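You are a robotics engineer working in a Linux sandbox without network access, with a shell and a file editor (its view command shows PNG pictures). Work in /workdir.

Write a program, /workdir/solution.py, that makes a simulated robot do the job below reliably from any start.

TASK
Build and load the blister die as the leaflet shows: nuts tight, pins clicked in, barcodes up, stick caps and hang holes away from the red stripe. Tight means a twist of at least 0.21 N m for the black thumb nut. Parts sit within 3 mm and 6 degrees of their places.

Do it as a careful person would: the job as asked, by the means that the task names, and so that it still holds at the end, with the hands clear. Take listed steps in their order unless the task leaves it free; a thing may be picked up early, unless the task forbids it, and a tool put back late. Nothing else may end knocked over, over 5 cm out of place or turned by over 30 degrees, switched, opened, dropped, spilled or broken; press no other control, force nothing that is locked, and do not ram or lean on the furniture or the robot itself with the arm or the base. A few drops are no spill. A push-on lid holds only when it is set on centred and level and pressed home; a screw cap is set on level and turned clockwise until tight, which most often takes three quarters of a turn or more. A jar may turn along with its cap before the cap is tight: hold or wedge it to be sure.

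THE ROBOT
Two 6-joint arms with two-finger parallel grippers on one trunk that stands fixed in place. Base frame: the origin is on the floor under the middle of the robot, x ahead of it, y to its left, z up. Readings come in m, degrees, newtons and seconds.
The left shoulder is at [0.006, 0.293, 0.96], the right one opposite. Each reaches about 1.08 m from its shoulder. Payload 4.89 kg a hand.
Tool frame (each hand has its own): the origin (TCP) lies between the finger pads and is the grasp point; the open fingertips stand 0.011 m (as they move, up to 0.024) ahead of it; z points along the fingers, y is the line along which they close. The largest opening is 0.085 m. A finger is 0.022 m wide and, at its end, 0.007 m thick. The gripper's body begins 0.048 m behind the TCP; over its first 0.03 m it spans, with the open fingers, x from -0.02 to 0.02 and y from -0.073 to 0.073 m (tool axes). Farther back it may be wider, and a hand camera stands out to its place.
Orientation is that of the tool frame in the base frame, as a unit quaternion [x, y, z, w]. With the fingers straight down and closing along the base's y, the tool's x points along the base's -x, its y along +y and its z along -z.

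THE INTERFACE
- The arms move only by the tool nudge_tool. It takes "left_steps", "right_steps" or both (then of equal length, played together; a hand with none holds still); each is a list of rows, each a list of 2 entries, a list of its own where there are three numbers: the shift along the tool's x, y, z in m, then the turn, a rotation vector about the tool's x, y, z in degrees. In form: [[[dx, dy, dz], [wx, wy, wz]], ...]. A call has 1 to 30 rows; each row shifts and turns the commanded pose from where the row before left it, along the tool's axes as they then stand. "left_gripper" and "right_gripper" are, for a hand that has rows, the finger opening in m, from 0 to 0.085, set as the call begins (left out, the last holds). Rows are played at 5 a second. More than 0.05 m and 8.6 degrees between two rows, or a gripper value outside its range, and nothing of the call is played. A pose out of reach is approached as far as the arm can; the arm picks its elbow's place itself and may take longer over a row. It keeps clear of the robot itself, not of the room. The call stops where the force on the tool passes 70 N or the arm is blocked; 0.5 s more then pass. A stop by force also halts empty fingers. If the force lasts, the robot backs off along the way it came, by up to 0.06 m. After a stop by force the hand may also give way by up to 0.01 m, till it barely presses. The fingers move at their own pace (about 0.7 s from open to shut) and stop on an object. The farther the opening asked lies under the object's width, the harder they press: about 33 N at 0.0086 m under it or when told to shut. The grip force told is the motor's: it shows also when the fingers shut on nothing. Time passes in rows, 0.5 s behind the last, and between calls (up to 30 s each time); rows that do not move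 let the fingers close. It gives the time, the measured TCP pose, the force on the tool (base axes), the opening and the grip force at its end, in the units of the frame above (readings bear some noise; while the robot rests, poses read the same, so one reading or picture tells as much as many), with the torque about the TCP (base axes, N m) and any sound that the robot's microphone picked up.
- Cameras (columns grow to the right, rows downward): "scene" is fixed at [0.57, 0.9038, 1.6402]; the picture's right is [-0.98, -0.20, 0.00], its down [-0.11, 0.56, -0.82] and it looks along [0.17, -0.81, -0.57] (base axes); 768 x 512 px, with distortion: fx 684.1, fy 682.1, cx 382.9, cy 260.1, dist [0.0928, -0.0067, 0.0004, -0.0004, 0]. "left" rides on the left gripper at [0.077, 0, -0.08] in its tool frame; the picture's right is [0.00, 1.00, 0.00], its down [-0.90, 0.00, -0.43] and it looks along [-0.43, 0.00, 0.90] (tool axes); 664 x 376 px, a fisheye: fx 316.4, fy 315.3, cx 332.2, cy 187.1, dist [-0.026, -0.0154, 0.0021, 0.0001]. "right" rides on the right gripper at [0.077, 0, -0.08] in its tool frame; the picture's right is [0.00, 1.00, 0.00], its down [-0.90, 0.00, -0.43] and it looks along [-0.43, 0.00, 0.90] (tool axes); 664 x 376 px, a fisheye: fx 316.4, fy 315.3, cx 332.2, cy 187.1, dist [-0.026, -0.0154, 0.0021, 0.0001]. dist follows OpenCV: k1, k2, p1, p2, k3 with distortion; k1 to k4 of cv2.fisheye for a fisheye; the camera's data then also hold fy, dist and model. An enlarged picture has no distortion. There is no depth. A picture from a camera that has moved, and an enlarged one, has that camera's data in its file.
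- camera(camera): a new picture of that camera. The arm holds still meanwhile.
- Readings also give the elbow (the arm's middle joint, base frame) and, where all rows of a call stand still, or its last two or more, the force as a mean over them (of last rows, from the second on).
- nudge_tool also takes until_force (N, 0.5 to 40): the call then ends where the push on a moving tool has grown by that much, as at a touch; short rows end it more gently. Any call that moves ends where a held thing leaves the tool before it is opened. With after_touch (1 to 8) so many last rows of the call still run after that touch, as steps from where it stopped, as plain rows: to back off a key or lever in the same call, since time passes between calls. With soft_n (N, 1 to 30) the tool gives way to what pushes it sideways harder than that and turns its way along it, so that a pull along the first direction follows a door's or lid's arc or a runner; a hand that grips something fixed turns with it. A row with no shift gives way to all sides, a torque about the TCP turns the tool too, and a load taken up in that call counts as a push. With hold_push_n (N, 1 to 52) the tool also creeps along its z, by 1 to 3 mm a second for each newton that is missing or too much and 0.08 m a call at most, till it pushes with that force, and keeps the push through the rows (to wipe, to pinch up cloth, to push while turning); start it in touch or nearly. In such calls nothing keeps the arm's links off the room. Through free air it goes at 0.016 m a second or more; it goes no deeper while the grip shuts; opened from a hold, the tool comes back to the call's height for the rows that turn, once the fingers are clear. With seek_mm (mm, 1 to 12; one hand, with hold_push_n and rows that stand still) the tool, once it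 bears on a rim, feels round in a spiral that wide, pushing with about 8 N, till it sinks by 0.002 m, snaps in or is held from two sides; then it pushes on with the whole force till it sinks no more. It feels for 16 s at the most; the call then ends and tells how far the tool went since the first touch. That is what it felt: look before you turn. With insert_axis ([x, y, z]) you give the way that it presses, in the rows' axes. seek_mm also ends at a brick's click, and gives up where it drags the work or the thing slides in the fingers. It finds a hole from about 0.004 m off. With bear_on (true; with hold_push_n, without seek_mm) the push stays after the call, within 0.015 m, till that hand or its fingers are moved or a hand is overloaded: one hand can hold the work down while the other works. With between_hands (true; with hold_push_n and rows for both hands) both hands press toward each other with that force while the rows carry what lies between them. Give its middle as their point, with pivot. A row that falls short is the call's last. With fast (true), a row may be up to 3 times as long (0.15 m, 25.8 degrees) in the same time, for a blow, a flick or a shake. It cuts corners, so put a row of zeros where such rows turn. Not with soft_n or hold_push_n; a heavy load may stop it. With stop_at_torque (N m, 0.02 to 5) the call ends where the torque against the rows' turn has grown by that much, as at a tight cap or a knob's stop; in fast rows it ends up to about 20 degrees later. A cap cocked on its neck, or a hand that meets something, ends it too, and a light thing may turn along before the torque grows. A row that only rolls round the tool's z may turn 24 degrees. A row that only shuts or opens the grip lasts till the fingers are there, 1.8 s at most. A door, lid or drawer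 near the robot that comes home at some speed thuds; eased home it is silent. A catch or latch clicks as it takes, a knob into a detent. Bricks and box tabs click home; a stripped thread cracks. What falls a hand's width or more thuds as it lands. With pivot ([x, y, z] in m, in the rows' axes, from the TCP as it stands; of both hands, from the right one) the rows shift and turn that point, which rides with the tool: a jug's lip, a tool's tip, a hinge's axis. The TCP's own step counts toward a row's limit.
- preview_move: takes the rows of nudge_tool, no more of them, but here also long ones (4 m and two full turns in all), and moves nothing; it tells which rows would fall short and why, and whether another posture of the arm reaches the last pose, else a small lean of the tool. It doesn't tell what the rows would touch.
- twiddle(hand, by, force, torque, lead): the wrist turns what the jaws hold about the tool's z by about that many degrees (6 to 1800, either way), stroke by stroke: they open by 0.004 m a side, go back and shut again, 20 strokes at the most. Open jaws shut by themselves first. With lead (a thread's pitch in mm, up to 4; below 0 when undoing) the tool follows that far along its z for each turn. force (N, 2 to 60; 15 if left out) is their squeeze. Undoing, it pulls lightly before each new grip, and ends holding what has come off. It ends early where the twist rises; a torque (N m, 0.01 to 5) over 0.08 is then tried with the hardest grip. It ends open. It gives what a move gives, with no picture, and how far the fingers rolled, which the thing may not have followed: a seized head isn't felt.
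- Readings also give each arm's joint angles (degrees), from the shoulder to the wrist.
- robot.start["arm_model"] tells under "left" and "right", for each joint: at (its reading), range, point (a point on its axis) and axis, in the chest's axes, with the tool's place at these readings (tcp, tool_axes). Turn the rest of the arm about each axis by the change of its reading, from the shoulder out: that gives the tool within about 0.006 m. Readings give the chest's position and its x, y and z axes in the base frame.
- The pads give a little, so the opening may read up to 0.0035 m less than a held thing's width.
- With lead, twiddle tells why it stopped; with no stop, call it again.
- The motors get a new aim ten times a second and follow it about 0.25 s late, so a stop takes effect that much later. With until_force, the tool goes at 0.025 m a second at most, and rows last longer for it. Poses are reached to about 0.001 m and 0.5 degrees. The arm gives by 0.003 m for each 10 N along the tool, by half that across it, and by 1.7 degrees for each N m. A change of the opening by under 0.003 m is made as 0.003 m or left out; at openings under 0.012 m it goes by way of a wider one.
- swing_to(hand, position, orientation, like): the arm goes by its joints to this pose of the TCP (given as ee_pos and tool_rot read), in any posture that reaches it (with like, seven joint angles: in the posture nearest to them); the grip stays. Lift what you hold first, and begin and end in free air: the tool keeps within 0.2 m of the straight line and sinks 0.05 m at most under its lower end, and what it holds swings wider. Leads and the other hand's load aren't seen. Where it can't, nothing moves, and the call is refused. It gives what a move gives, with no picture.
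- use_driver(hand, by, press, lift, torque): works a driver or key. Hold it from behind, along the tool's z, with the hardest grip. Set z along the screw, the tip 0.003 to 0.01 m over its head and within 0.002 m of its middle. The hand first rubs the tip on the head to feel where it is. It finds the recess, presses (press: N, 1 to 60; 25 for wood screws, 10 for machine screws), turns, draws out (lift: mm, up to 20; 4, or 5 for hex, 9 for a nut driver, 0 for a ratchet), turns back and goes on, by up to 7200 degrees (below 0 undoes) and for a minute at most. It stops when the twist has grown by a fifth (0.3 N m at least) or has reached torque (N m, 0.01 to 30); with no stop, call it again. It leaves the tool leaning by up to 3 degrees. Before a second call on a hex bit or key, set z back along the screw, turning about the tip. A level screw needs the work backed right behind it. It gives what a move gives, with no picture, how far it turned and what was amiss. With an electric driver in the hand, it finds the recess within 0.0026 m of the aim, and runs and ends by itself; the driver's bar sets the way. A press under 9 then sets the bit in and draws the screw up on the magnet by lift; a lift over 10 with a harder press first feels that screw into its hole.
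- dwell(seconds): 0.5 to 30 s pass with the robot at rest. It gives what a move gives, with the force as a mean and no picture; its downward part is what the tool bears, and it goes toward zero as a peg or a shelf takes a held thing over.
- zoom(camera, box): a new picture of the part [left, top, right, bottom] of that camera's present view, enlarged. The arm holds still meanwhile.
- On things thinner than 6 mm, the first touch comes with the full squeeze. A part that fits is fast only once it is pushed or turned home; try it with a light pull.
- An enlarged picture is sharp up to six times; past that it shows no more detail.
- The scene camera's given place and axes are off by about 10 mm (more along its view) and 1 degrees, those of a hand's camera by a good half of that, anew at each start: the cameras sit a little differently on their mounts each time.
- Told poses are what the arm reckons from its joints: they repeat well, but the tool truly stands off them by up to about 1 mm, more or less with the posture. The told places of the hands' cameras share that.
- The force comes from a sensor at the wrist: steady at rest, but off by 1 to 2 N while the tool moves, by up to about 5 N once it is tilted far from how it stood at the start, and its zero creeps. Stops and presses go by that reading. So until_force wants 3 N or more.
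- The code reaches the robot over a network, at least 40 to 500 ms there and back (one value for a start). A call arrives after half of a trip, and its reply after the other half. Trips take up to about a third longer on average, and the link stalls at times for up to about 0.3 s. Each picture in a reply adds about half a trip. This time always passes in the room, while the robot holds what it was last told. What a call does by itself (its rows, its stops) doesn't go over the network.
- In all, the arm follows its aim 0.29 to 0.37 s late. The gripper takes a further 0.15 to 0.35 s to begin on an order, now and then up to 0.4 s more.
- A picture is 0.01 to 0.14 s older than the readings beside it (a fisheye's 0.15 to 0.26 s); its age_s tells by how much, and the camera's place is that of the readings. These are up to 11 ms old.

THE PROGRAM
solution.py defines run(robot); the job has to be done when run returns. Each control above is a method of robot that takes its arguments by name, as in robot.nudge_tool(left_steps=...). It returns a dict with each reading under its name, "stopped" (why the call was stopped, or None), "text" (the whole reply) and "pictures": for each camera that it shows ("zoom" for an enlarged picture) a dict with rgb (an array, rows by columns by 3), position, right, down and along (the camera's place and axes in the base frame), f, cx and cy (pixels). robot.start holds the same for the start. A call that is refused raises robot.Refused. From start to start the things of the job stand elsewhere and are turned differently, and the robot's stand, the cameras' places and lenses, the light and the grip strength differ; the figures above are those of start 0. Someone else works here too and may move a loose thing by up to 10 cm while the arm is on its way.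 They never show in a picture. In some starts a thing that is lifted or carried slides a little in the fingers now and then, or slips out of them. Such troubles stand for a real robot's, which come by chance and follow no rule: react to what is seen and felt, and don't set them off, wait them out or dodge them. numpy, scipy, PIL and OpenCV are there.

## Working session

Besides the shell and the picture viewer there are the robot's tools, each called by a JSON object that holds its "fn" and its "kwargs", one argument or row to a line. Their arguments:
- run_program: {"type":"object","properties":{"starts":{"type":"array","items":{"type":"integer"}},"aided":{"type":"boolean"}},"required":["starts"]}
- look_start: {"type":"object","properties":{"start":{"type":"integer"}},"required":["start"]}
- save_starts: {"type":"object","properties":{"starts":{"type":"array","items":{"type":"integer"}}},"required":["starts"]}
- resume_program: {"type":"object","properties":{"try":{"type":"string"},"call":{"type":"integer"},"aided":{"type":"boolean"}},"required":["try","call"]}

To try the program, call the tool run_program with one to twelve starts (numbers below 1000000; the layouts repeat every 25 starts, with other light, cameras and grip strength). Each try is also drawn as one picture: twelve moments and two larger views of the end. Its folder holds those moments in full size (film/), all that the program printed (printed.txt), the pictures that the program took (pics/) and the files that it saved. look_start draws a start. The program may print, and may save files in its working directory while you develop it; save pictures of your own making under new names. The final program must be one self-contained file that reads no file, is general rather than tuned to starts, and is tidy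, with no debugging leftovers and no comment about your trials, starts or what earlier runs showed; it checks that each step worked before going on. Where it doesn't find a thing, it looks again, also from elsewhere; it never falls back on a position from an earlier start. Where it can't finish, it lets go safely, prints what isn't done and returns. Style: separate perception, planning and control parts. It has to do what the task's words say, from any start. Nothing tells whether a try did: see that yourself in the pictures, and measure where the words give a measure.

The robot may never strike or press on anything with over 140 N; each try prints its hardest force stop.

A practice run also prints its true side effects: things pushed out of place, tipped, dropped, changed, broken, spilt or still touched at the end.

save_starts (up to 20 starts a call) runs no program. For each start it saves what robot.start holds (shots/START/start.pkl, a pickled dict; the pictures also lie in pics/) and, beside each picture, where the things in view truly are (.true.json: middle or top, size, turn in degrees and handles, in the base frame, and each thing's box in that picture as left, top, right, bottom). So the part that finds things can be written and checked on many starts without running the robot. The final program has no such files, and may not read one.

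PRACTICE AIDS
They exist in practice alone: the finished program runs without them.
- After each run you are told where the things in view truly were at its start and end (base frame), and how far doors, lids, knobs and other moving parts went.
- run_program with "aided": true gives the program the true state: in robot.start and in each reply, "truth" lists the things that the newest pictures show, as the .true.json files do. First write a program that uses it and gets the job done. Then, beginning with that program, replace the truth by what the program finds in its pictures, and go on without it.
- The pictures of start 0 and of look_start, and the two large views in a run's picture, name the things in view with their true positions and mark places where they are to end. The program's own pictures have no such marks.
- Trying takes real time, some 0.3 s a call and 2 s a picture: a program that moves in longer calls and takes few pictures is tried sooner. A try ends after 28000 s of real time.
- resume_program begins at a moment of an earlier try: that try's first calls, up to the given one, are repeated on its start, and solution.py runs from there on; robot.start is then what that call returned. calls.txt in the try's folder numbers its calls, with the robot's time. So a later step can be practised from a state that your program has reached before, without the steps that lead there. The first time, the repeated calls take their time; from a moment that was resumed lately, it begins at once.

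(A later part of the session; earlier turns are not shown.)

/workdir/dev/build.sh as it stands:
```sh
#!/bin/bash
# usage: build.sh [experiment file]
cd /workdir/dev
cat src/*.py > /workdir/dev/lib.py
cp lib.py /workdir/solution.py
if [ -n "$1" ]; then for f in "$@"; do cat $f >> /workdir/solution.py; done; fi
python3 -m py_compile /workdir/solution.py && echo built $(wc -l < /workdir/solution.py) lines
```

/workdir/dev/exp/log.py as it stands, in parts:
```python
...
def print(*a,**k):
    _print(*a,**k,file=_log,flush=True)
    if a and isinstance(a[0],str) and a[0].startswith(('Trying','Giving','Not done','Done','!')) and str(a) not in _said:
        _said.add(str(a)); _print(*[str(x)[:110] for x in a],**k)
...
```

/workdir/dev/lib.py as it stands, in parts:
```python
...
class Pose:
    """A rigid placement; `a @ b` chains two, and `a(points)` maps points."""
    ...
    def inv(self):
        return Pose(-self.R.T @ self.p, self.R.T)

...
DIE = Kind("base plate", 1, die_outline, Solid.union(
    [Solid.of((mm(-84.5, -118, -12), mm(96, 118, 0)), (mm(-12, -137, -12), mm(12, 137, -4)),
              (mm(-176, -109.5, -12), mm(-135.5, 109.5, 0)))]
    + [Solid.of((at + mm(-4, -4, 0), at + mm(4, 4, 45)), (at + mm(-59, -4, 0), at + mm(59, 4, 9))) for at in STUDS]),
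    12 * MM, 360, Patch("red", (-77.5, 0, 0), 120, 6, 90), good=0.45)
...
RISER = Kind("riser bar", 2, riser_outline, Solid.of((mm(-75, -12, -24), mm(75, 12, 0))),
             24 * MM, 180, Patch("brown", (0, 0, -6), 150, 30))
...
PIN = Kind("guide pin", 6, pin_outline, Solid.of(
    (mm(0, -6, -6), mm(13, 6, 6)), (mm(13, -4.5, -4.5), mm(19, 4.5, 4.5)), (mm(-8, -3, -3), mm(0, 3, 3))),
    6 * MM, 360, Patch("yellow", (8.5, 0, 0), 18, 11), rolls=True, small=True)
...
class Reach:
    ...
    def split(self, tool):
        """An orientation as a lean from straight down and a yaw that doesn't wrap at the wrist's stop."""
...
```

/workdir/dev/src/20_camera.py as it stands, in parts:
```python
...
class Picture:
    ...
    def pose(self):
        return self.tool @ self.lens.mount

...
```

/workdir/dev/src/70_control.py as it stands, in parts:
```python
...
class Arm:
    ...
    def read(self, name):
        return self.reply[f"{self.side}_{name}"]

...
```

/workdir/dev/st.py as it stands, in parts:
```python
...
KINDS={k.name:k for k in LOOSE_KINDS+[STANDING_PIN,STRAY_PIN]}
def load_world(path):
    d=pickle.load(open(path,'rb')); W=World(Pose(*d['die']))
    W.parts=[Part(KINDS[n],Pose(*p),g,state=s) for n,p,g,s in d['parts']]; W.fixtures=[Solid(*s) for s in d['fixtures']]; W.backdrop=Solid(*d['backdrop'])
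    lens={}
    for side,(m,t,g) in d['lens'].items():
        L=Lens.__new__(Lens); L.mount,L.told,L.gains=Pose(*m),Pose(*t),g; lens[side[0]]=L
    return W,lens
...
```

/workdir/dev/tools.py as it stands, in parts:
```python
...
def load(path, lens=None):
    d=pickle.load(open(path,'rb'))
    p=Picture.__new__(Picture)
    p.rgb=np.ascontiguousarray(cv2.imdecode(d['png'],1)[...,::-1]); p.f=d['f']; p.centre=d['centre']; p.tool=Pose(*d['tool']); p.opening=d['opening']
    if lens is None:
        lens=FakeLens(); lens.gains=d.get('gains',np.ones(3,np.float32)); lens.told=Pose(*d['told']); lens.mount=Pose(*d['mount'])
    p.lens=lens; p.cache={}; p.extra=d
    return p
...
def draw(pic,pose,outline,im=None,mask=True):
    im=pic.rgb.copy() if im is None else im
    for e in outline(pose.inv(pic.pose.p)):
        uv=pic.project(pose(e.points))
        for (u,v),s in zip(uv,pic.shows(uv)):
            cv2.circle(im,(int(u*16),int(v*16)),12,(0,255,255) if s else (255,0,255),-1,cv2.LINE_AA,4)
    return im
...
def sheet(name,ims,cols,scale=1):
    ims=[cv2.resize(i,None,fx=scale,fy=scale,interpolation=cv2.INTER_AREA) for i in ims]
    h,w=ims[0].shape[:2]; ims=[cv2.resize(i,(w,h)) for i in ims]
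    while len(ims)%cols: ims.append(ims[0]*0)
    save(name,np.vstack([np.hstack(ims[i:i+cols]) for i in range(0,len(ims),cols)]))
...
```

```bash
cd /workdir/dev; cat src/57_relay.py src/60_paths.py; sed -n 100,169p src/40_find.py
```

```text
# ----------------------------------------------------------------------------
# Planning: handing a part on by way of the table, and clearing the way to it
# ----------------------------------------------------------------------------

def table_places(world, part):
    """Poses on the bare table for a part, the handiest first."""
    kind, obstacles = part.kind.family, world.obstacles(part)
    side = np.sign(world.die.inv(part.pose.p)[1])
    spots = [mm(x, y, 0) for x in range(-200, 120, 25) for y in range(-500, 501, 25)]
    spots.sort(key=lambda spot: np.linalg.norm(spot - mm(-150, 200 * side, 0)))
    yaws = sorted(range(-180, 180, 30), key=abs) if kind.period else [0]
    on_table = world.table.grown(mm(-30, -150, 100))
    for spot in spots:
        middle = world.die(spot) * vec(1, 1, 0) + UP * (TABLE + kind.height)
        if obstacles.distance(middle) > 30 * MM and on_table.distance(middle) < -min(kind.solid.halves[0, 0], 0.03):
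            for pose in (Pose(middle, world.die.R @ spin(yaw)) for yaw in yaws if -90 <= yaw < 90 or kind.period > 180):
                if kind.solid.at(pose).clearance(obstacles) > 12 * MM:
                    yield pose


def block_places(world, card):
    """Poses for a card on a card block, as it can't be taken up from the bare table; the nearest first."""
    obstacles = world.obstacles(card)
    parts = Solid.union(part.solid for part in world.parts if part is not card)
    blocks = [block for block in world.fixtures[1:] if len(block.middles) == 1]
    for block in sorted(blocks, key=lambda block: block.distance(card.pose.p)):
        middle = Pose(block.middles[0], block.axes[0]).at_height(world.heights(CARD)[0])
        for x, yaw in product((0, 18, -18, 35, -35), sorted(range(-180, 180, 30), key=abs)):
            pose = middle @ Pose.level(x * MM, 0, 0, yaw)
            solid = CARD.solid.at(pose)
            if min(solid.clearance(parts), solid.shifted(UP * 5 * MM).clearance(obstacles)) > 4 * MM:
                yield pose


def plan_relay(reaches, world, part, onward, keep_clear=Solid.of(), tries=150):
    """The stop to which some arm can take a part so that the first arm can go on from there; or None.

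    `onward` gives the first arm's plan from a stop, or None."""
    kind = part.kind.family
    able = [source for source in (Site.source(reach, world, part) for reach in reaches) if source.first_stance()]
    places = (block_places if kind is CARD else table_places)(world, part)
    plans = []
    for pose in islice((pose for pose in places if kind.solid.at(pose).clearance(keep_clear) > 0), tries * bool(able)):
        stops = {reach: Site(reach, world, kind, pose, part) for reach in reaches}
        plan = None if stops[reaches[0]].exit.any() else onward(stops[reaches[0]])
        for source in able if plan else []:
            if transfer := plan_transfer(source, stops[source.reach], part.failed):
                plans.append((transfer.cost + plan.cost, stops[source.reach]))
        if len(plans) >= 12:
            break
    return min(plans, key=lambda plan: plan[0])[1] if plans else None


def plan_clearance(reaches, world, part):
    """A loose neighbour that keeps the hands from a part, and a stop for it out of the way; or None."""
    room = part.solid.grown(mm(27, 27, 60))
    neighbours = [other for other in world.loose(*LOOSE_KINDS, STRAY_PIN)
                  if other is not part and other.solid.clearance(room) < 28 * MM]
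    neighbours.sort(key=lambda other: other.solid.clearance(part.solid))
    for other in neighbours:
        if any(Site.source(reach, world, part, other).first_stance() for reach in reaches):
            if stop := plan_relay(reaches, world, other, Site.first_stance, room):
                return other, stop
    return None


def plan_rescue(reaches, world):
    """A part that the built die would keep the hands from, and a stop for it farther off; or None."""
    future, room = world.once_built(), BUILT_DIE.grown(35 * MM).at(world.die)
    for part in world.loose(*PLAIN_KINDS):
        if not any(Site.source(reach, future, part).first_stance() for reach in reaches):
            if part.solid.clearance(room) < 0 and (stop := plan_relay(reaches, world, part, Site.first_stance, room)):
                return part, stop
    return None


def plan_errand(reaches, world, parts, targets):
    """Which part to take next and where to: one of `parts` to a target or to a stop, or one in the way; or None.

    What has fallen on the die has to go first. Then the easiest goes, but for pins beside the rack, which get hard
    to reach as it fills."""
    def onward(source, failed=()):
        return next(filter(None, (plan_transfer(source, target, failed) for target in targets)), None)

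    def rank(part):
        from_rack = np.linalg.norm(world.die(RACK_HOLES) - part.pose.p, axis=1).min()
        return not (part.kind.family is PIN and from_rack < 90 * MM), direct[part].cost if direct[part] else np.inf

    parts = [part for part in parts if world.is_on_die(part)] or parts
    direct = {part: onward(Site.source(reaches[0], world, part), part.failed) for part in parts}
    for part in sorted(parts, key=rank):
        if target := direct[part].target if direct[part] else plan_relay(reaches, world, part, onward):
            return part, target
    return next(filter(None, (plan_clearance(reaches, world, part) for part in parts)), None)


# ----------------------------------------------------------------------------
# Planning: views and routes
# ----------------------------------------------------------------------------

CRUISE = TABLE + 95 * MM        # nothing of an empty hand comes lower than this on a longer move
LOW_CRUISE = TABLE + 50 * MM    # nor of a loaded one, which keeps low so that a slip does no harm


def view_of(reach, lens, world, target, yaw, slant, distance):
    """A tool pose from which the camera faces `target`, leaning outward as far as the reach needs; or None."""
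    hinge = np.cross(-UP, unit((target - reach.base) * vec(1, 1, 0)))
    hand = Solid.of(*hand_boxes(0.085))
    for lean in range(0, 60, 5):
        tool = Pose(vec(0, 0, 0), turn(hinge * lean) @ hand_pose(target, yaw, slant).R)
        tool = tool.shifted(target - (tool @ lens.mount)(UP * distance))
        if (reach.margin(tool) > 10 * MM and hand.at(tool).corners[:, 2].min() > CRUISE - 10 * MM
                and hand.at(tool).clearance(world.backdrop) > 15 * MM):
            return tool
    return None


def line_is_clear(reach, body, room, start, end, gap):
    """Whether a straight move stays within reach and keeps `gap` from the room, or what its ends leave of it."""
    gap = min(gap, *(reach.with_wrist(body, pose).clearance(room) - 2 * MM for pose in (start, end)))
    margin = min(0.0, reach.margin(start), reach.margin(end)) - 1 * MM
    return all(reach.margin(pose) > margin and reach.with_wrist(body, pose).clearance(room) > gap
               for pose in reach.line(start, end, 20 * MM, 6.0))


def routes(reach, world, body, start, end, loaded):
    """Lists of waypoints that take `body`, given in the tool frame, from start to end by a clear way."""
    def waypoint(pose, lift, pull):
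        """Above a pose and nearer to the robot; a load stays over the table."""
        if loaded:
            pull = np.clip(world.die.inv(pose.p)[0] + 190 * MM, 0.0, pull)
        lift += max(0.0, floor - body.at(pose).corners[:, 2].min())
        return pose.shifted(UP * lift + pull * unit((reach.base - pose.p) * vec(1, 1, 0)))

    room, floor = Solid.union([world.table, world.obstacles()]), LOW_CRUISE if loaded else CRUISE
    distance, angle = start.gap(end)
    if distance < 50 * MM and angle < 30 and line_is_clear(reach, body, room, start, end, 10 * MM):
        yield [end]
    for lift, pull in sorted(product((0, 0.025, 0.05, 0.08, 0.12), (0, 0.03, 0.07, 0.15)), key=sum):
        waypoints = [start, waypoint(start, lift, pull), waypoint(end, lift, pull), end]
        lowest = min(body.at(pose).corners[:, 2].min() for pose in reach.line(*waypoints[1:3], 40 * MM, 10.0))
        if (lowest > floor - 10 * MM and min(reach.margin(pose) for pose in waypoints[1:3]) > 0
                and all(line_is_clear(reach, body, room, a, b, 15 * MM) for a, b in zip(waypoints, waypoints[1:]))):
            yield waypoints[1:]

        return [replace(edges, points=edges.points * vec(1, squeeze, 1)) for edges in kind.outline(eye)]

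    slid, slid_share = fit_edges([picture], pose, outline, LENGTHWISE, 5 * MM)
    sagged, sagged_share = fit_edges([picture], pose, outline, IN_THE_GRIP, 5 * MM)
    if sagged_share > max(0.75, slid_share + 0.3):
        return sagged
    return slid if slid_share > 0.75 and slid.gap(pose)[0] > 1.5 * MM else pose


def find_parts(picture, kind, z, allowed):
    """The fits of all parts of a kind that lie level at height `z` and at `allowed` places."""
    found = []
    for guesses in (patch_guesses if kind.patch else rectangle_guesses)(picture, kind, z):
        guesses = [guess for guess in guesses if allowed(guess)]
        if guesses and all(fit.pose.gap(guess)[0] > 7 * MM for fit in found for guess in guesses):
            fits = [fit_part(picture, kind, guess, (3 if kind.small else 8) * MM) for guess in guesses]
            best = max(fits, key=lambda fit: fit.merit)
            if best.merit > kind.good:
                found.append(best)
    return found


def find_die(picture):
    """The base plate's rough pose in a picture from a camera that isn't calibrated yet, or None."""
    best, least = None, 0.6
    for guesses in patch_guesses(picture, DIE, TABLE + DIE.height):
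        for guess in guesses:
            pose, _ = fit_edges([picture], guess, DIE.outline, LEVEL, 16 * MM)
            merit = fit_part(picture, DIE, pose, 5 * MM, LEVEL_ANY_HEIGHT).merit
            if merit > least:
                best, least = pose, merit
    return best


STRAY_HEIGHTS = TABLE + np.arange(4, 66, 0.5) * MM


def brass_lines(picture, known):
    """The lines of sight, as points at the stray heights, to spots like a pin's head that lie on nothing `known`."""
    yellow, pixel = picture.cue("yellow"), (picture.pose.p[2] - TABLE - 20 * MM) / picture.f
    wide, narrow = (np.ones((int(size * MM / pixel) | 1,) * 2, np.uint8) for size in (24, 3.5))
    brass = (cv2.morphologyEx(yellow, cv2.MORPH_TOPHAT, wide) > 0.12) & (yellow > 0.27) & (picture.cue("red") < 0.31)
    brass = brass.astype(np.uint8)
    for corners in picture.project(known.corners).reshape(-1, 8, 2):
        cv2.fillConvexPoly(brass, cv2.convexHull(np.clip(corners, -3e4, 3e4).astype(np.int32)), 0)
    labels, spots = ndimage.label(cv2.morphologyEx(brass, cv2.MORPH_OPEN, narrow))
    lines = []
    for pixels in (np.argwhere(labels == label)[:, ::-1] for label in range(1, spots + 1)):
        spread = np.linalg.eigvalsh(np.cov(picture.on_plane(pixels, TABLE + 20 * MM)[:, :2].T))
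        width, length = np.sqrt(12 * np.maximum(spread, 0)) / MM
        if width > 4 and 8 < length < 28 and picture.shows(pixels).mean() > 0.7:
            lines.append(np.array([picture.on_plane(pixels.mean(0), z) for z in STRAY_HEIGHTS]))
    return lines


def crosses(line, other):
    """Whether two lines of sight may lead to the same pin."""
    return np.linalg.norm(line - other, axis=1).min() < 6 * MM


def fit_stray_pin(pictures, middle, cover):
    """The pose of a pin whose head lies about `middle` and may point any way, and the share of its outline found."""
    aims = [(0, 89), (0, -89)] + list(product(range(0, 360, 45), (0, -40, 40)))
    guesses = [Pose(middle, spin(yaw) @ turn(vec(0, -pitch, 0))) @ Pose.level(*-PIN_MIDDLE) for yaw, pitch in aims]

    def fitted(pose, search):
        return fit_edges(pictures, pose, uncovered(STRAY_PIN.outline, cover.at(pose.inv)), ANY_WAY_BUT_ROLL, search)

    rough = sorted((fitted(guess, 3 * MM) for guess in guesses), key=lambda fit: -fit[1])
    return max((fitted(pose, 1.5 * MM) for pose, _ in rough[:4]), key=lambda fit: fit[1])
```

```bash
cd /workdir/dev; python3 - <<'E'
from st import *
ims=[]
for d,pats in (('025_start85',['095','096','097','138','139','140']),('025_start64',['054','055','056']),('025_start70',['061','063','065'])):
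  for pat in pats:
    for f in sorted(glob.glob(f'/workdir/runs/{d}/{pat}*.pk')):
        p=load(f); im=p.rgb.copy()
        if 'kind' in p.extra:
            k={**KINDS,'base plate':DIE}[p.extra['kind']]; im=draw(p,Pose(*p.extra['pose']),k.outline)
        im=cv2.resize(im,(664,664)); cv2.putText(im,d[-2:]+' '+f.split('/')[-1][:-3],(5,25),0,0.8,(255,255,255),2); ims.append(im)
sheet('a.png',ims,4,0.62)
E
sed -n 1,100p src/40_find.py; cat st.py
```

```text
# ----------------------------------------------------------------------------
# Perception: finding parts in a picture
# ----------------------------------------------------------------------------

# Each colour: its masks from the red and yellow cues, a loose one and a strict one.
COLOURS = {
    "red": lambda red, yellow: [red > 0.26],
    "brown": lambda red, yellow: [(red > least) & (red < 0.3) & (yellow < most)
                                  for least, most in ((0.05, 0.16), (0.08, 0.23))],
    "yellow": lambda red, yellow: [(yellow > least) & (red < 0.24) for least in (0.17, 0.32)],
}


def colour_patches(picture, colour):
    """The pixels of each patch of one colour."""
    key = colour + " patches"
    if key not in picture.cache:
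        picture.cache[key] = []
        for mask in COLOURS[colour](picture.cue("red"), picture.cue("yellow")):
            labels, _ = ndimage.label(cv2.morphologyEx(mask.astype(np.uint8), cv2.MORPH_CLOSE, np.ones((3, 3))))
            for label, box in enumerate(ndimage.find_objects(labels), 1):
                pixels = np.argwhere(labels[box] == label)[:, ::-1] + (box[1].start, box[0].start)
                if len(pixels) > 20:
                    picture.cache[key].append(pixels[::1 + len(pixels) // 2000])
    return picture.cache[key]


def patch_guesses(picture, kind, z):
    """For each patch that may be the kind's, the poses at height `z` that would put it there."""
    patch = kind.patch
    for pixels in colour_patches(picture, patch.colour):
        points = picture.on_plane(pixels, z + patch.middle[2] * MM)
        spread, axes = np.linalg.eigh(np.cov(points[:, :2].T))
        width, length = np.sqrt(12 * np.maximum(spread, 0)) / MM
        if 0.5 < length / patch.length < 1.6 and 0.5 < width / patch.width < 1.8:
            yaws = {0: [0], 180: [0], 360: [0, 180]}[kind.period] + ([60, 120, 240, 300] if kind is PIN else [])
            unseen = (patch.length - length) / 2 * MM * vec(*axes[:, 1], 0)
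            middles = points.mean(0) + np.outer([0, -1, 1] if patch.length - length > 12 else [0], unseen)
            yield [Pose(middle, spin(bearing(axes[:, 1]) - patch.yaw + yaw)) @ Pose.level(*-mm(*patch.middle))
                   for middle in middles for yaw in yaws]


def rectangle_guesses(picture, kind, z, cell=2 * MM, half=170):
    """Places where a pale rectangle of the kind's size may lie, from a top view that is turned step by step."""
    middle = picture.on_plane(picture.centre + vec(0, -60), z)
    a, b = np.rint(kind.solid.halves[0, :2] / cell).astype(int)
    grid = np.stack([*np.mgrid[-half:half, -half:half], np.zeros((2 * half, 2 * half))], -1) * cell
    pixels = picture.project(middle + grid)
    view = sample(cv2.blur(picture.cue("white"), (3, 3)), pixels)
    peaks = []
    for yaw in range(0, 180, 3):
        turned = cv2.warpAffine(view, cv2.getRotationMatrix2D((half, half), -yaw, 1), view.shape)
        rise = [np.tanh(12 * np.gradient(turned, axis=axis)) for axis in (0, 1)]
        ends, sides = cv2.blur(rise[0], (2 * b, 1)), cv2.blur(rise[1], (1, 2 * a))
        edges = np.stack([np.roll(ends, a, 0), -np.roll(ends, -a, 0), np.roll(sides, b, 1), -np.roll(sides, -b, 1)])
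        score = edges.mean(0) + 0.5 * edges.min(0)
        for i, j in np.argwhere((score > 0.55) & (score == cv2.dilate(score, np.ones((15, 15))))):
            peaks.append((score[i, j], Pose(middle, spin(yaw)) @ Pose.level(*grid[i, j])))
    kept = []
    for _, pose in sorted(peaks, key=lambda peak: -peak[0]):
        if all(pose.gap(other)[0] > 30 * MM for other in kept):
            kept.append(pose)
    return [[pose] for pose in kept[:6]]


@dataclass
class Fit:
    pose: Pose
    share: float                # of the outline in sight, how much was found
    sight: float                # of the whole outline, how much is in sight

    @property
    def merit(self):
        return self.share * min(1.0, self.sight / 0.55)


def uncovered(outline, cover):
    """An outline without what `cover`, given in the part's frame, hides of it."""
    return lambda eye: [edges.only(~cover.hides(edges.points, eye)) for edges in outline(eye)]


def in_sight(picture, kind, pose, cover=Solid.of()):
    """The share of a part's outline that lies in the picture and is hidden neither by the hand nor by `cover`."""
    points = pose(np.concatenate([edges.points for edges in kind.outline(pose.inv(picture.pose.p))]))
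    return (picture.shows(picture.project(points)) & ~cover.hides(points, picture.pose.p)).mean()


def fit_part(picture, kind, pose, search, freedom=LEVEL, cover=Solid.of()):
    """Fits a part near `pose`."""
    if kind.period == 0:
        freedom = freedom[freedom[:, 5] == 0]
    pose, share = fit_edges([picture], pose, uncovered(kind.outline, cover.at(pose.inv)), freedom, search)
    return Fit(pose, share, in_sight(picture, kind, pose, cover))


def fit_load(picture, kind, pose, squeeze):
    """Where a held part is: at `pose`, unless it has clearly slid. `squeeze` is the share left of its width."""
    def outline(eye):
        return [replace(edges, points=edges.points * vec(1, squeeze, 1)) for edges in kind.outline(eye)]
from ev1 import *
KINDS={k.name:k for k in LOOSE_KINDS+[STANDING_PIN,STRAY_PIN]}
def load_world(path):
    d=pickle.load(open(path,'rb')); W=World(Pose(*d['die']))
    W.parts=[Part(KINDS[n],Pose(*p),g,state=s) for n,p,g,s in d['parts']]; W.fixtures=[Solid(*s) for s in d['fixtures']]; W.backdrop=Solid(*d['backdrop'])
    lens={}
    for side,(m,t,g) in d['lens'].items():
        L=Lens.__new__(Lens); L.mount,L.told,L.gains=Pose(*m),Pose(*t),g; lens[side[0]]=L
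    return W,lens
def pics_of(d,lens,pat='*'):
    return [load(f,lens[f.split('/')[-1][4]]) for f in sorted(glob.glob(f'{d}/[0-9][0-9][0-9]_{pat}.pk'))]
def crop(p,point,size=120,out=240):
    u,v=p.project(point); return cv2.resize(cv2.getRectSubPix(p.rgb,(size,size),(float(u),float(v))),(out,out),interpolation=cv2.INTER_CUBIC)
```

View /workdir/out/a.png

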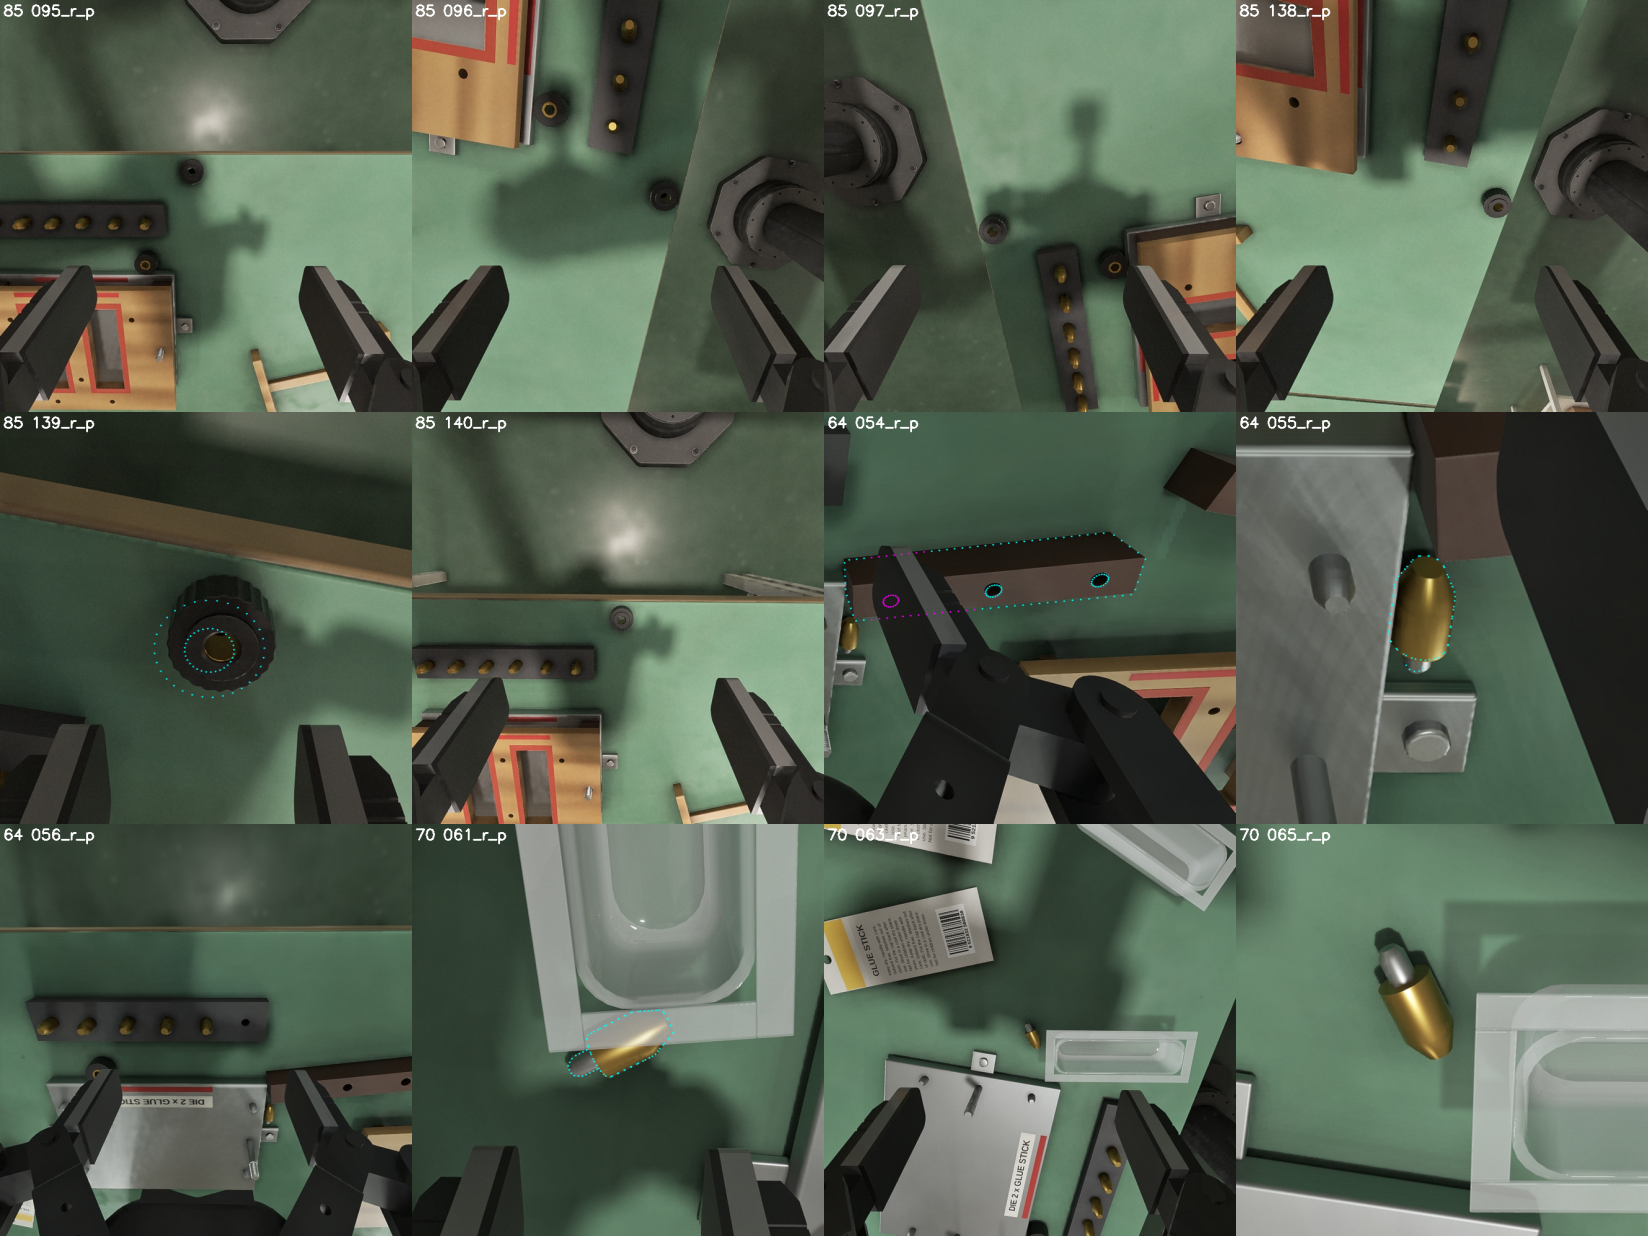

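```bash
cd /workdir/runs; for f in 01[5-9]_*/log.txt 02[025]_*/log.txt; do python3 - $f <<'E'
import sys,re
L=open(sys.argv[1]).read().split('\n')
for i,l in enumerate(L):
    if l.startswith('Trying') and ('left the tool' in l or 'slipped' in l):
        tk=[m for m in L[:i] if m.startswith('take ') and ' t=' in m][-1]
        nxt=[m.strip()[:60] for m in L[i+1:i+14] if m.strip().startswith(('forget','add','pin_at','scan'))][:3]
        print(sys.argv[1][:11], re.sub(r' t=.*? at',' at',tk)[5:50],'|',' ; '.join(re.sub(r' pic.*','',x) for x in nxt))
E
done 2>/dev/null | cut -c1-230; sed -n 1,14p 025_start66/log.txt | cut -c1-150; sed -n 50,64p 025_start66/log.txt | cut -c1-150
```

```text
017_start39 guide pin right at [-167.  227.   -6.] yaw -4 | 
020_start50 standing guide pin right at [-155.   20.    0 | 
020_start50 blister right at [-100. -211.   19.] yaw 1 le | 
020_start50 blister right at [ -99. -209.   19.] yaw 3 le | 
020_start50 card right at [ 127. -136.    7.] yaw 12 lean | 
020_start50 card right at [ 129. -132.    7.] yaw 14 lean | 
020_start51 standing guide pin right at [-156.   54.    0 | 
020_start52 guide pin right at [-108.  212.   -6.] yaw 75 | 
020_start52 standing guide pin right at [-157.   91.    0 | 
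020_start55 guide pin right at [-130.  161.   -6.] yaw 16 | 
020_start55 guide pin right at [-130.  161.   -6.] yaw 16 | 
022_start61 riser bar right at [-172.  211.   12.] yaw 11 | forget riser bar held [-173.  210.   72.] ; add riser bar [-150.  220.   12.] 129 ; scan riser bar True
022_start68 nest board left at [ 93. 315.  18.] yaw -5 le | forget nest board held [-29. 308.  62.] ; add nest board [ 29. 307.  18.] -7 ; scan nest board True
022_start68 standing guide pin right at [-156.   20.    0 | forget standing guide pin held [-64. -56.  59.] ; pin_at [-109.  -35.   -6.] [-0.41 -0.91  0.01] guide pin ; scan standing guide pin True
022_start71 blister right at [  29. -459.   19.] yaw 2 le | forget blister held [  29. -459.   34.] ; add blister [  27. -457.   19.] 3 ; scan blister True
022_start71 blister right at [  28. -457.   19.] yaw 3 le | forget blister held [  28. -456.   34.] ; add blister [  26. -452.   19.] 2 ; scan blister True
022_start72 nest board left at [104. 296.  18.] yaw 12 le | forget nest board held [103. 295.  78.] ; add nest board [103. 293.  18.] 12 ; scan nest board True
025_start62 riser bar right at [-142.  392.   12.] yaw 54 | forget riser bar held [-123.  326.   98.] ; scan riser bar False
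025_start66 guide pin right at [-211.   11.   -6.] yaw 13 | forget guide pin held [-160.  -79.   50.] ; scan guide pin False
025_start66 guide pin right at [ 131. -287.   -6.] yaw 12 | forget guide pin held [-78. -80.  50.] ; pin_at [-74. -85.   6.] [ 0.63 -0.77 -0.  ] stray guide pin ; scan guide pin True
025_start66 thumb nut right at [-125.  225.    4.] yaw 24 | forget thumb nut held [-90. 136.  68.] ; add thumb nut [-114.  195.    4.] -173 ; scan thumb nut True
025_start73 blister right at [ -91. -301.   19.] yaw 173  | forget blister held [ -91. -301.   34.] ; add blister [ -91. -299.   19.] 173 ; scan blister True
025_start73 blister right at [ 135. -487.   19.] yaw 19 l | forget blister held [ 135. -487.   34.] ; add blister [ 134. -486.   19.] 18 ; scan blister True
025_start84 blister right at [-153. -197.   19.] yaw 139  | forget blister held [-153. -197.   34.] ; add blister [-153. -196.   19.] 138 ; scan blister True
025_start85 guide pin left at [-129.  196.   -6.] yaw 15  | forget guide pin held [-119.  188.   46.] ; pin_at [-132.  142.   -5.] [-0.54 -0.84  0.  ] guide pin ; scan guide pin True
025_start85 thumb nut right at [-173.  161.    4.] yaw 52 | forget thumb nut held [-172.  161.   64.] ; scan thumb nut False
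survey [ 0.855  -0.2005  0.752 ] {}
= g True 81.7 pic 25
  seen 26 guide pin [-0.  -0.3  0. ] -1.4 (1.00 1.00)
  seen 27 guide pin [0.2 0.1 0. ] 0.0 (0.98 1.00)
take guide pin right t=110.5 pic=27 at [-211.   11.   -6.] yaw 130 lean 20 w 11.8 cost 0.2+0.4 
  feel t=112.9 d=[-0.1  0.5  1.2] r=[-0.  0.  0.] w=17.7 g=0.0 F=[ 0.  -0.1  0.4]
  shut w=11.9 g=37.6
    [122.1] w=0.0 g=30.7 ['heard: thud', 'stopped in row 22 (right hand): the held thing left the tool; the commanded pose is now th']
  move trouble the right arm was stopped in row 22 (right hand): the held thing left the tool; the commanded pose is now the measured one [ 21.4  -4.2
Trying again: the right arm was stopped in row 22 (right hand): the held thing left the tool; the commanded pose is now the measured one
recover right [-177.  -69.   68.] load False
  forget guide pin held [-160.  -79.   50.] pic 27
  scan guide pin False pic 30 143.1
  seen 31 guide pin [-0.4 -0.1  0. ] -1.5 (0.99 1.00)
  seen 47 guide pin [0.4 0.6 0. ] -1.0 (1.00 1.00)
  seen 48 guide pin [-0.2  0.   0. ] -0.1 (0.98 1.00)
take guide pin right t=316.9 pic=48 at [ 131. -287.   -6.] yaw 126 lean 20 w 11.8 cost 0.2+0.2 
  feel t=319.0 d=[-0.3  1.   1.1] r=[-0.1 -0.   0.1] w=17.7 g=0.1 F=[-0.6 -0.4  2.3]
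  shut w=11.9 g=37.7
    [328.0] w=0.0 g=27.5 ['stopped in row 19 (right hand): the held thing left the tool; the commanded pose is now th']
  move trouble the right arm was stopped in row 19 (right hand): the held thing left the tool; the commanded pose is now the measured one [61.2 11.3 8
Trying again: the right arm was stopped in row 19 (right hand): the held thing left the tool; the commanded pose is now the measured one
recover right [-96. -75.  70.] load False
  forget guide pin held [-78. -80.  50.] pic 48
  examine [-69. -87.  -8.] pic 49
  pin_at [-74. -85.   6.] [ 0.63 -0.77 -0.  ] stray guide pin
  scan guide pin True pic 53 353.8
  seen 54 stray guide pin [-0.4 -0.4  0. ] -0.1 (1.00 1.00)
  seen 55 stray guide pin [-0.3 -0.   0. ] 0.1 (1.00 1.00)
```

```bash
cd /workdir/dev; sed -n 50,208p src/10_geometry.py; cat src/50_kin.py
```

```text
@dataclass(frozen=True, eq=False)
class Pose:
    """A rigid placement; `a @ b` chains two, and `a(points)` maps points."""
    p: np.ndarray
    R: np.ndarray

    @staticmethod
    def level(x, y, z, yaw=0.0):
        return Pose(vec(x, y, z), spin(yaw))

    def __matmul__(self, other):
        return Pose(self.p + self.R @ other.p, self.R @ other.R)

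    def __call__(self, points):
        return np.asarray(points) @ self.R.T + self.p

    @property
    def inv(self):
        return Pose(-self.R.T @ self.p, self.R.T)

    @property
    def yaw(self):
        return bearing(self.R[:, 0])

    @property
    def lean(self):
        return float(np.degrees(np.arccos(min(1.0, abs(self.R[2, 2])))))

    @property
    def levelled(self):
        return Pose.level(*self.p, self.yaw)

    def shifted(self, shift):
        return Pose(self.p + shift, self.R)

    def raised(self, height):
        return self.shifted(UP * height)

    def at_height(self, z):
        return self.raised(z - self.p[2])

    def backed(self, distance):
        return self.shifted(-distance * self.R[:, 2])

    def gap(self, other):
        """Distance and angle to another pose."""
        return np.linalg.norm(self.p - other.p), np.linalg.norm(turn_of(self.R.T @ other.R))


def hand_pose(p, yaw=0.0, tilt=0.0):
    """Fingers down, the camera behind the heading `yaw`, the fingertips swung ahead by `tilt`."""
    return Pose(np.asarray(p, float), spin(yaw) @ turn(vec(0, -tilt, 0)) @ HAND_DOWN)


def box_corners(low, high):
    return np.array([[x, y, z] for x in (low[0], high[0]) for y in (low[1], high[1]) for z in (low[2], high[2])])


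@dataclass(frozen=True, eq=False)
class Solid:
    """A body made of boxes, each with its middle, its axes and its half sizes."""
    middles: np.ndarray
    axes: np.ndarray
    halves: np.ndarray

    @staticmethod
    def of(*boxes):
        """From boxes that are given by their low and high corners."""
        low, high = np.moveaxis(np.array(boxes, float).reshape(-1, 2, 3), 1, 0)
        return Solid((low + high) / 2, np.tile(np.eye(3), (len(low), 1, 1)), np.abs(high - low) / 2)

    @staticmethod
    def union(solids):
        solids = [Solid.of(), *solids]
        return Solid(*(np.concatenate([getattr(s, name) for s in solids]) for name in ("middles", "axes", "halves")))

    def at(self, pose):
        return Solid(pose(self.middles), pose.R @ self.axes, self.halves)

    def grown(self, margin):
        return Solid(self.middles, self.axes, self.halves + margin)

    def shifted(self, shift):
        return Solid(self.middles + shift, self.axes, self.halves)

    def only(self, kept):
        return Solid(self.middles[kept], self.axes[kept], self.halves[kept])

    def near(self, point, radius):
        return self.only(np.linalg.norm(self.middles - point, axis=1) - np.linalg.norm(self.halves, axis=1) < radius)

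    def above(self, z):
        return self.only(self.corners[:, 2].reshape(-1, 8).min(1) > z)

    @property
    def corners(self):
        local = self.halves[:, None] * box_corners(-np.ones(3), np.ones(3))
        return (local @ self.axes.swapaxes(1, 2) + self.middles[:, None]).reshape(-1, 3)

    def distance(self, points):
        """How far each point lies outside the body."""
        local = np.einsum("bij,...bi->...bj", self.axes, np.asarray(points)[..., None, :] - self.middles)
        return (np.abs(local) - self.halves).max(-1).min(-1, initial=1.0)

    def hides(self, points, eye):
        """Whether the body stands between each point, bar its first 2 mm of the way, and the eye."""
        lines = eye - points
        lines /= np.linalg.norm(lines, axis=-1, keepdims=True)
        starts = np.einsum("bij,...bi->...bj", self.axes, points[..., None, :] - self.middles)
        ways = np.einsum("bij,...i->...bj", self.axes, lines) + 1e-12
        crossings = np.stack([(side * self.halves - starts) / ways for side in (-1, 1)])
        return (crossings.max(0).min(-1) > np.maximum(crossings.min(0).max(-1), 2 * MM)).any(-1)

    def top(self, point):
        """The height of the body's top below a point; that of the table where it has none."""
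        heights = np.arange(TABLE + 0.5 * MM, point[2], MM)
        inside = self.distance(point * vec(1, 1, 0) + np.outer(heights, UP)) < 0
        return heights[inside].max(initial=TABLE - 0.5 * MM) + 0.5 * MM

    def clearance(self, other):
        """The gap to another body by separating axes; negative where they overlap."""
        apart = other.middles[None] - self.middles[:, None]
        spans = [np.einsum("bij,bj->bi", np.abs(s.axes), s.halves) for s in (self, other)]
        rough = (np.abs(apart) - spans[0][:, None] - spans[1][None]).max(-1)
        a, b = np.nonzero(rough < 0.03)
        mine, theirs = self.axes[a].swapaxes(1, 2), other.axes[b].swapaxes(1, 2)
        crossed = np.cross(mine[:, :, None], theirs[:, None]).reshape(-1, 9, 3)
        crossed /= np.maximum(np.linalg.norm(crossed, axis=2, keepdims=True), 1e-6)
        ways = np.concatenate([mine, theirs, crossed], 1)
        gaps = (np.abs(ways @ apart[a, b][..., None]) - np.abs(ways @ self.axes[a]) @ self.halves[a][..., None]
                - np.abs(ways @ other.axes[b]) @ other.halves[b][..., None])[..., 0]
        gaps[np.linalg.norm(ways, axis=2) < 0.5] = -1.0
        return float(gaps.max(1, initial=-1.0).min(initial=0.03))


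def fingertip(opening):
    """How far the fingertips stand ahead of the tool centre point; they swing on links."""
    return -0.0329 + np.sqrt(0.0572 ** 2 - (opening / 2 - 0.0053) ** 2)


HAND_BOXES_IN_VIEW = 8


def hand_boxes(opening, margin=0.0):
    """The hand as boxes (low and high corner) in the tool frame: fingers first, then body, camera and wrist."""
    inner, tip = opening / 2, fingertip(opening)
    finger = [((-0.011, inner, tip - 0.038), (0.011, inner + 0.0075, tip)),
              ((-0.0075, inner + 0.007, tip - 0.040), (0.0075, inner + 0.0135, tip - 0.006)),
              ((-0.0135, max(0.0, inner - 0.003), tip - 0.058), (0.0135, inner + 0.029, tip - 0.040)),
              ((-0.0195, 0.0, -0.095), (0.0195, min(0.073, 0.055 + 0.45 * inner), tip - 0.058))]
    boxes = [(vec(*low), vec(*high)) for low, high in finger]
    boxes += [(vec(low[0], -high[1], low[2]), vec(high[0], -low[1], high[2])) for low, high in finger]
    boxes += [(vec(-0.038, -0.040, -0.30), vec(0.038, 0.040, -0.085)),
              (vec(0.038, -0.020, -0.125), vec(0.103, 0.020, -0.072)),
              (vec(-0.060, -0.018, -0.125), vec(-0.038, 0.018, -0.078))]
    return [(low - margin, high + margin) for low, high in boxes]


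# ----------------------------------------------------------------------------
# Planning: reach
# ----------------------------------------------------------------------------

class Reach:
    """Closed-form reach of one arm."""
    STRETCH, FOLD, ROLL_LIMIT, WRIST_BEND = 0.817, 0.25, 175.0, 0.42
    WRIST_ASIDE, WRIST_AHEAD, TOOL_LENGTH = 0.134, 0.100, 0.242
    HOUSINGS = Solid.of((mm(-160, -42, -42), mm(50, 42, 42)), (mm(-145, -60, -45), mm(-55, 190, 45)))

    def __init__(self, start, side):
        self.sign = 1.0 if side == "right" else -1.0
        self.base = np.array(start["arm_model"][side]["point"][0]) + start["chest position"]

    def wrist(self, tool):
        """The wrist's middle, the direction of the link that leads to it, and the arm's bearing."""
        middle = tool.p - self.TOOL_LENGTH * tool.R[:, 2]
        aside = np.degrees(np.arcsin(min(1.0, self.WRIST_ASIDE / np.hypot(*(middle - self.base)[:2]))))
        swing = bearing(middle - self.base) - self.sign * aside
        return middle, unit(cross(tool.R[:, 2], heading(swing + 90))), swing

    def solve(self, tool):
        """Shoulder-to-forearm-end distance, the wrist's roll (counter-clockwise from above), the arm's bearing."""
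        middle, link, swing = self.wrist(tool)
        line, ahead = middle - self.WRIST_AHEAD * link - self.base, -tool.R[:, 0]
        roll = np.degrees(np.arctan2(cross(ahead, link) @ tool.R[:, 2], link @ ahead))
        return np.hypot(line @ heading(swing), line[2]), roll, swing

    def with_wrist(self, body, tool):
        """A body that rides with the tool, set at that pose; with the wrist's housings if they come low."""
        if tool.lean < 35:
            return body.at(tool)
        middle, link, swing = self.wrist(tool)
        inward = -self.sign * heading(swing + 90)
        housings = self.HOUSINGS.at(Pose(middle, np.stack([link, inward, cross(link, inward)], 1)))
        return Solid.union([body.at(tool), housings])

    def margin(self, tool):
        """How far the pose lies inside the arm's reach; negative outside it, past the wrist's stop or straight."""
        stretch, roll, swing = self.solve(tool)
        bend = np.linalg.norm(cross(tool.R[:, 2], heading(swing + 90)))
        return min(self.STRETCH - stretch, stretch - self.FOLD, (self.ROLL_LIMIT - abs(roll)) * 2 * MM,
                   (bend - self.WRIST_BEND) * 0.2)

    def split(self, tool):
        """An orientation as a lean from straight down and a yaw that doesn't wrap at the wrist's stop."""
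        axis = tool.R[:, 2]
        hinge = cross(-UP, axis)
        lean = hinge / max(np.linalg.norm(hinge), 1e-9) * np.degrees(np.arctan2(np.linalg.norm(hinge), -axis[2]))
        yaw = bearing((turn(-lean) @ tool.R @ HAND_DOWN)[:, 0])
        _, roll, swing = self.solve(tool)
        return lean, swing + roll + wrap(yaw - swing - roll)

    def line(self, start, end, shift, angle):
        """Poses along a straight move in steps of at most this size, turning the way round that the wrist allows."""
        (lean0, yaw0), (lean1, yaw1) = self.split(start), self.split(end)
        least = max(start.gap(end)[0] / shift, np.hypot(np.linalg.norm(lean1 - lean0), yaw1 - yaw0) / angle)
        for steps in count(int(least) + 1):
            poses = [Pose(start.p + t * (end.p - start.p),
                          turn(lean0 + t * (lean1 - lean0)) @ spin(yaw0 + t * (yaw1 - yaw0)) @ HAND_DOWN)
                     for t in np.arange(1, steps + 1) / steps]
            if all(a.gap(b)[1] <= angle for a, b in zip([start] + poses, poses)):
                return poses
```

```bash
cd /workdir/dev; ./build.sh >/dev/null; ls ../runs/025_start64/*.st | tr '\n' ' '; python3 - <<'E'
from st import *
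import json
for f in ('survey','t0384'):
    W,lens=load_world(f'/workdir/runs/025_start64/{f}.st')
    print(f,[(p.kind.name[:7],(W.die.inv(p.pose.p)*1000).round()[:2].tolist(),round(p.pose.yaw-W.die.yaw)) for p in W.parts if p.kind in (PIN,RISER)])
print(W.die.p)
print(glob.glob('/workdir/shots/14/*'))
t=json.load(open(glob.glob('/workdir/shots/14/**/*scene*.true.json',recursive=True)[0]))
for x in (t if isinstance(t,list) else t.get('things',t)):
    if 'pin' in x['name'] or 'riser' in x['name'] or 'plate' in x['name']: print(x['name'],x.get('middle'),x.get('turn'))
print(open('/workdir/runs/025_start64/printed.txt').read()[:300])
E
cat src/20_camera.py | sed -n 1,103p
```

```text
../runs/025_start64/survey.st ../runs/025_start64/t0081.st ../runs/025_start64/t0146.st ../runs/025_start64/t0185.st ../runs/025_start64/t0213.st ../runs/025_start64/t0310.st ../runs/025_start64/t0376.st ../runs/025_start64/t0384.st ../runs/025_start64/t0419.st ../runs/025_start64/t0445.st ../runs/025_start64/t0482.st ../runs/025_start64/t0634.st ../runs/025_start64/t0835.st ../runs/025_start64/t0872.st ../runs/025_start64/t0904.st ../runs/025_start64/t0938.st ../runs/025_start64/t0969.st ../runs/025_start64/t1001.st ../runs/025_start64/t1009.st ../runs/025_start64/t1013.st survey [('riser b', [-89.0, 194.0], 98), ('guide p', [-212.0, -102.0], 1), ('guide p', [-31.0, 125.0], -180), ('guide p', [-162.0, 228.0], -42), ('guide p', [-159.0, -150.0], 55), ('guide p', [84.0, -133.0], 145), ('guide p', [98.0, 173.0], 82), ('riser b', [-138.0, 360.0], 80)]
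t0384 [('riser b', [-89.0, 194.0], 98), ('guide p', [-31.0, 125.0], -180), ('riser b', [-138.0, 360.0], 80)]
[ 0.8056 -0.2508  0.752 ]
['/workdir/shots/14/start.pkl', '/workdir/shots/14/pics']
riser bar None None
riser bar None None
guide pin None None
guide pin None None
guide pin None None
guide pin None None
guide pin None None
guide pin None None
Giving up: no guide pin can be reached
Not done: guide pin 6 of 6, blister 1 of 2, blister 2 of 2, glue stick 1 of 2, glue stick 2 of 2, card 1 of 2,


# ----------------------------------------------------------------------------
# Perception: pictures
# ----------------------------------------------------------------------------

def contrast(a, b):
    return (a - b) / (a + b + 16.0)


# Each cue: how it is got from red, green and blue, and the least fall over two pixels that counts as an edge.
CUES = {
    "red": (lambda r, g, b: contrast(r, g), 0.02),
    "yellow": (lambda r, g, b: contrast((r + g) / 2, b), 0.03),
    "light": (lambda r, g, b: np.log(r + g + b + 40.0), 0.04),
    "white": (lambda r, g, b: np.log(np.minimum(r, b) + 14.0), 0.04),
}


def sample(image, pixels):
    pixels = pixels.astype(np.float32)
    return cv2.remap(image, pixels[..., 0], pixels[..., 1], cv2.INTER_LINEAR, borderMode=cv2.BORDER_REPLICATE)


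class Picture:
    """An enlarged (pinhole) hand-camera picture, with the place it was taken from."""

    def __init__(self, data, lens, opening):
        self.rgb = data["rgb"]
        self.f, self.centre = data["f"], vec(data["cx"], data["cy"])
        self.lens, self.opening = lens, opening
        self.tool = Lens.told_pose(data) @ lens.told.inv
        self.cache = {}

    def cue(self, name):
        if name not in self.cache:
            smooth = cv2.GaussianBlur(self.rgb * self.lens.gains, (0, 0), max(0.7, self.f / 1400))
            self.cache[name] = CUES[name][0](*cv2.split(smooth))
        return self.cache[name]

    def shows(self, pixels):
        """Whether these pixels lie in the picture and aren't hidden by the hand."""
        if "clear" not in self.cache:
            clear = np.zeros(self.rgb.shape[:2], np.uint8)
            clear[2:-2, 2:-2] = 1
            for low, high in hand_boxes(self.opening, margin=1.5 * MM)[:HAND_BOXES_IN_VIEW]:
                corners = self.project(box_corners(low, high), self.lens.mount)
                cv2.fillConvexPoly(clear, cv2.convexHull(np.clip(corners, -3e4, 3e4).astype(np.int32)), 0)
            self.cache["clear"] = clear
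        clear = self.cache["clear"]
        u, v = np.moveaxis(np.clip(np.rint(pixels), 0, vec(*clear.shape[::-1]) - 1).astype(int), -1, 0)
        return clear[v, u] > 0

    @property
    def pose(self):
        return self.tool @ self.lens.mount

    def project(self, points, pose=None):
        q = (pose or self.pose).inv(points)
        return q[..., :2] / np.maximum(q[..., 2:], 1e-4) * self.f + self.centre

    def on_plane(self, pixels, z):
        pixels = (np.asarray(pixels, float) - self.centre) / self.f
        pose = self.pose
        rays = np.concatenate([pixels, np.ones_like(pixels[..., :1])], -1) @ pose.R.T
        return pose.p + rays * ((z - pose.p[2]) / rays[..., 2:])


class Lens:
    """A hand camera: its told mount, the mount found by calibration, its colour cast and its fisheye."""
    MAT_COLOUR = vec(0.755, 1.0, 0.80)

    def __init__(self, start, side):
        data, model = start["pictures"][side], start["arm_model"][side]
        axes = Rotation.from_matrix(np.array(model["tool_axes"]).T).as_matrix()
        self.told = Pose(np.array(start[side + "_ee_pos"]), axes).inv @ self.told_pose(data)
        self.mount, self.gains = self.told, np.ones(3, np.float32)
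        self.focal, self.centre = vec(data["f"], data["fy"]), vec(data["cx"], data["cy"])
        self.dist, self.size = np.asarray(data["dist"]), vec(*data["rgb"].shape[1::-1])

    @staticmethod
    def told_pose(data):
        axes = np.stack([data["right"], data["down"], data["along"]], 1)
        return Pose(np.array(data["position"]), Rotation.from_matrix(axes).as_matrix())

    def balance(self, picture):
        """Takes the colour cast from a picture that mostly shows the green mat."""
        colours = cv2.blur(picture.rgb, (5, 5))[60:420:4, 40:-40:4].reshape(-1, 3) + 1.0
        ratios = colours / colours[:, 1:2]
        greener = ratios[ratios[:, 0] <= np.median(ratios[:, 0])]
        self.gains = (self.MAT_COLOUR / np.median(greener, 0)).astype(np.float32)

    def box_round(self, tool, points, least=56):
        """The square part of the fisheye view that shows `points` when the hand is at `tool`."""
        q = (tool @ self.mount).inv(np.atleast_2d(points))
        r = np.maximum(np.hypot(q[:, 0], q[:, 1]), 1e-9)
        theta = np.arctan2(r, q[:, 2])
        bent = theta * np.polyval([*self.dist[::-1], 1.0], theta ** 2)
        pixels = q[:, :2] * (bent / r)[:, None] * self.focal + self.centre
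        low, high = pixels.min(0), pixels.max(0)
        half = np.minimum(max((high - low).max(), least), self.size) / 2
        middle = np.clip((low + high) / 2, half, self.size - half)
        return [int(round(v)) for v in (*(middle - half), *(middle + half))]
```

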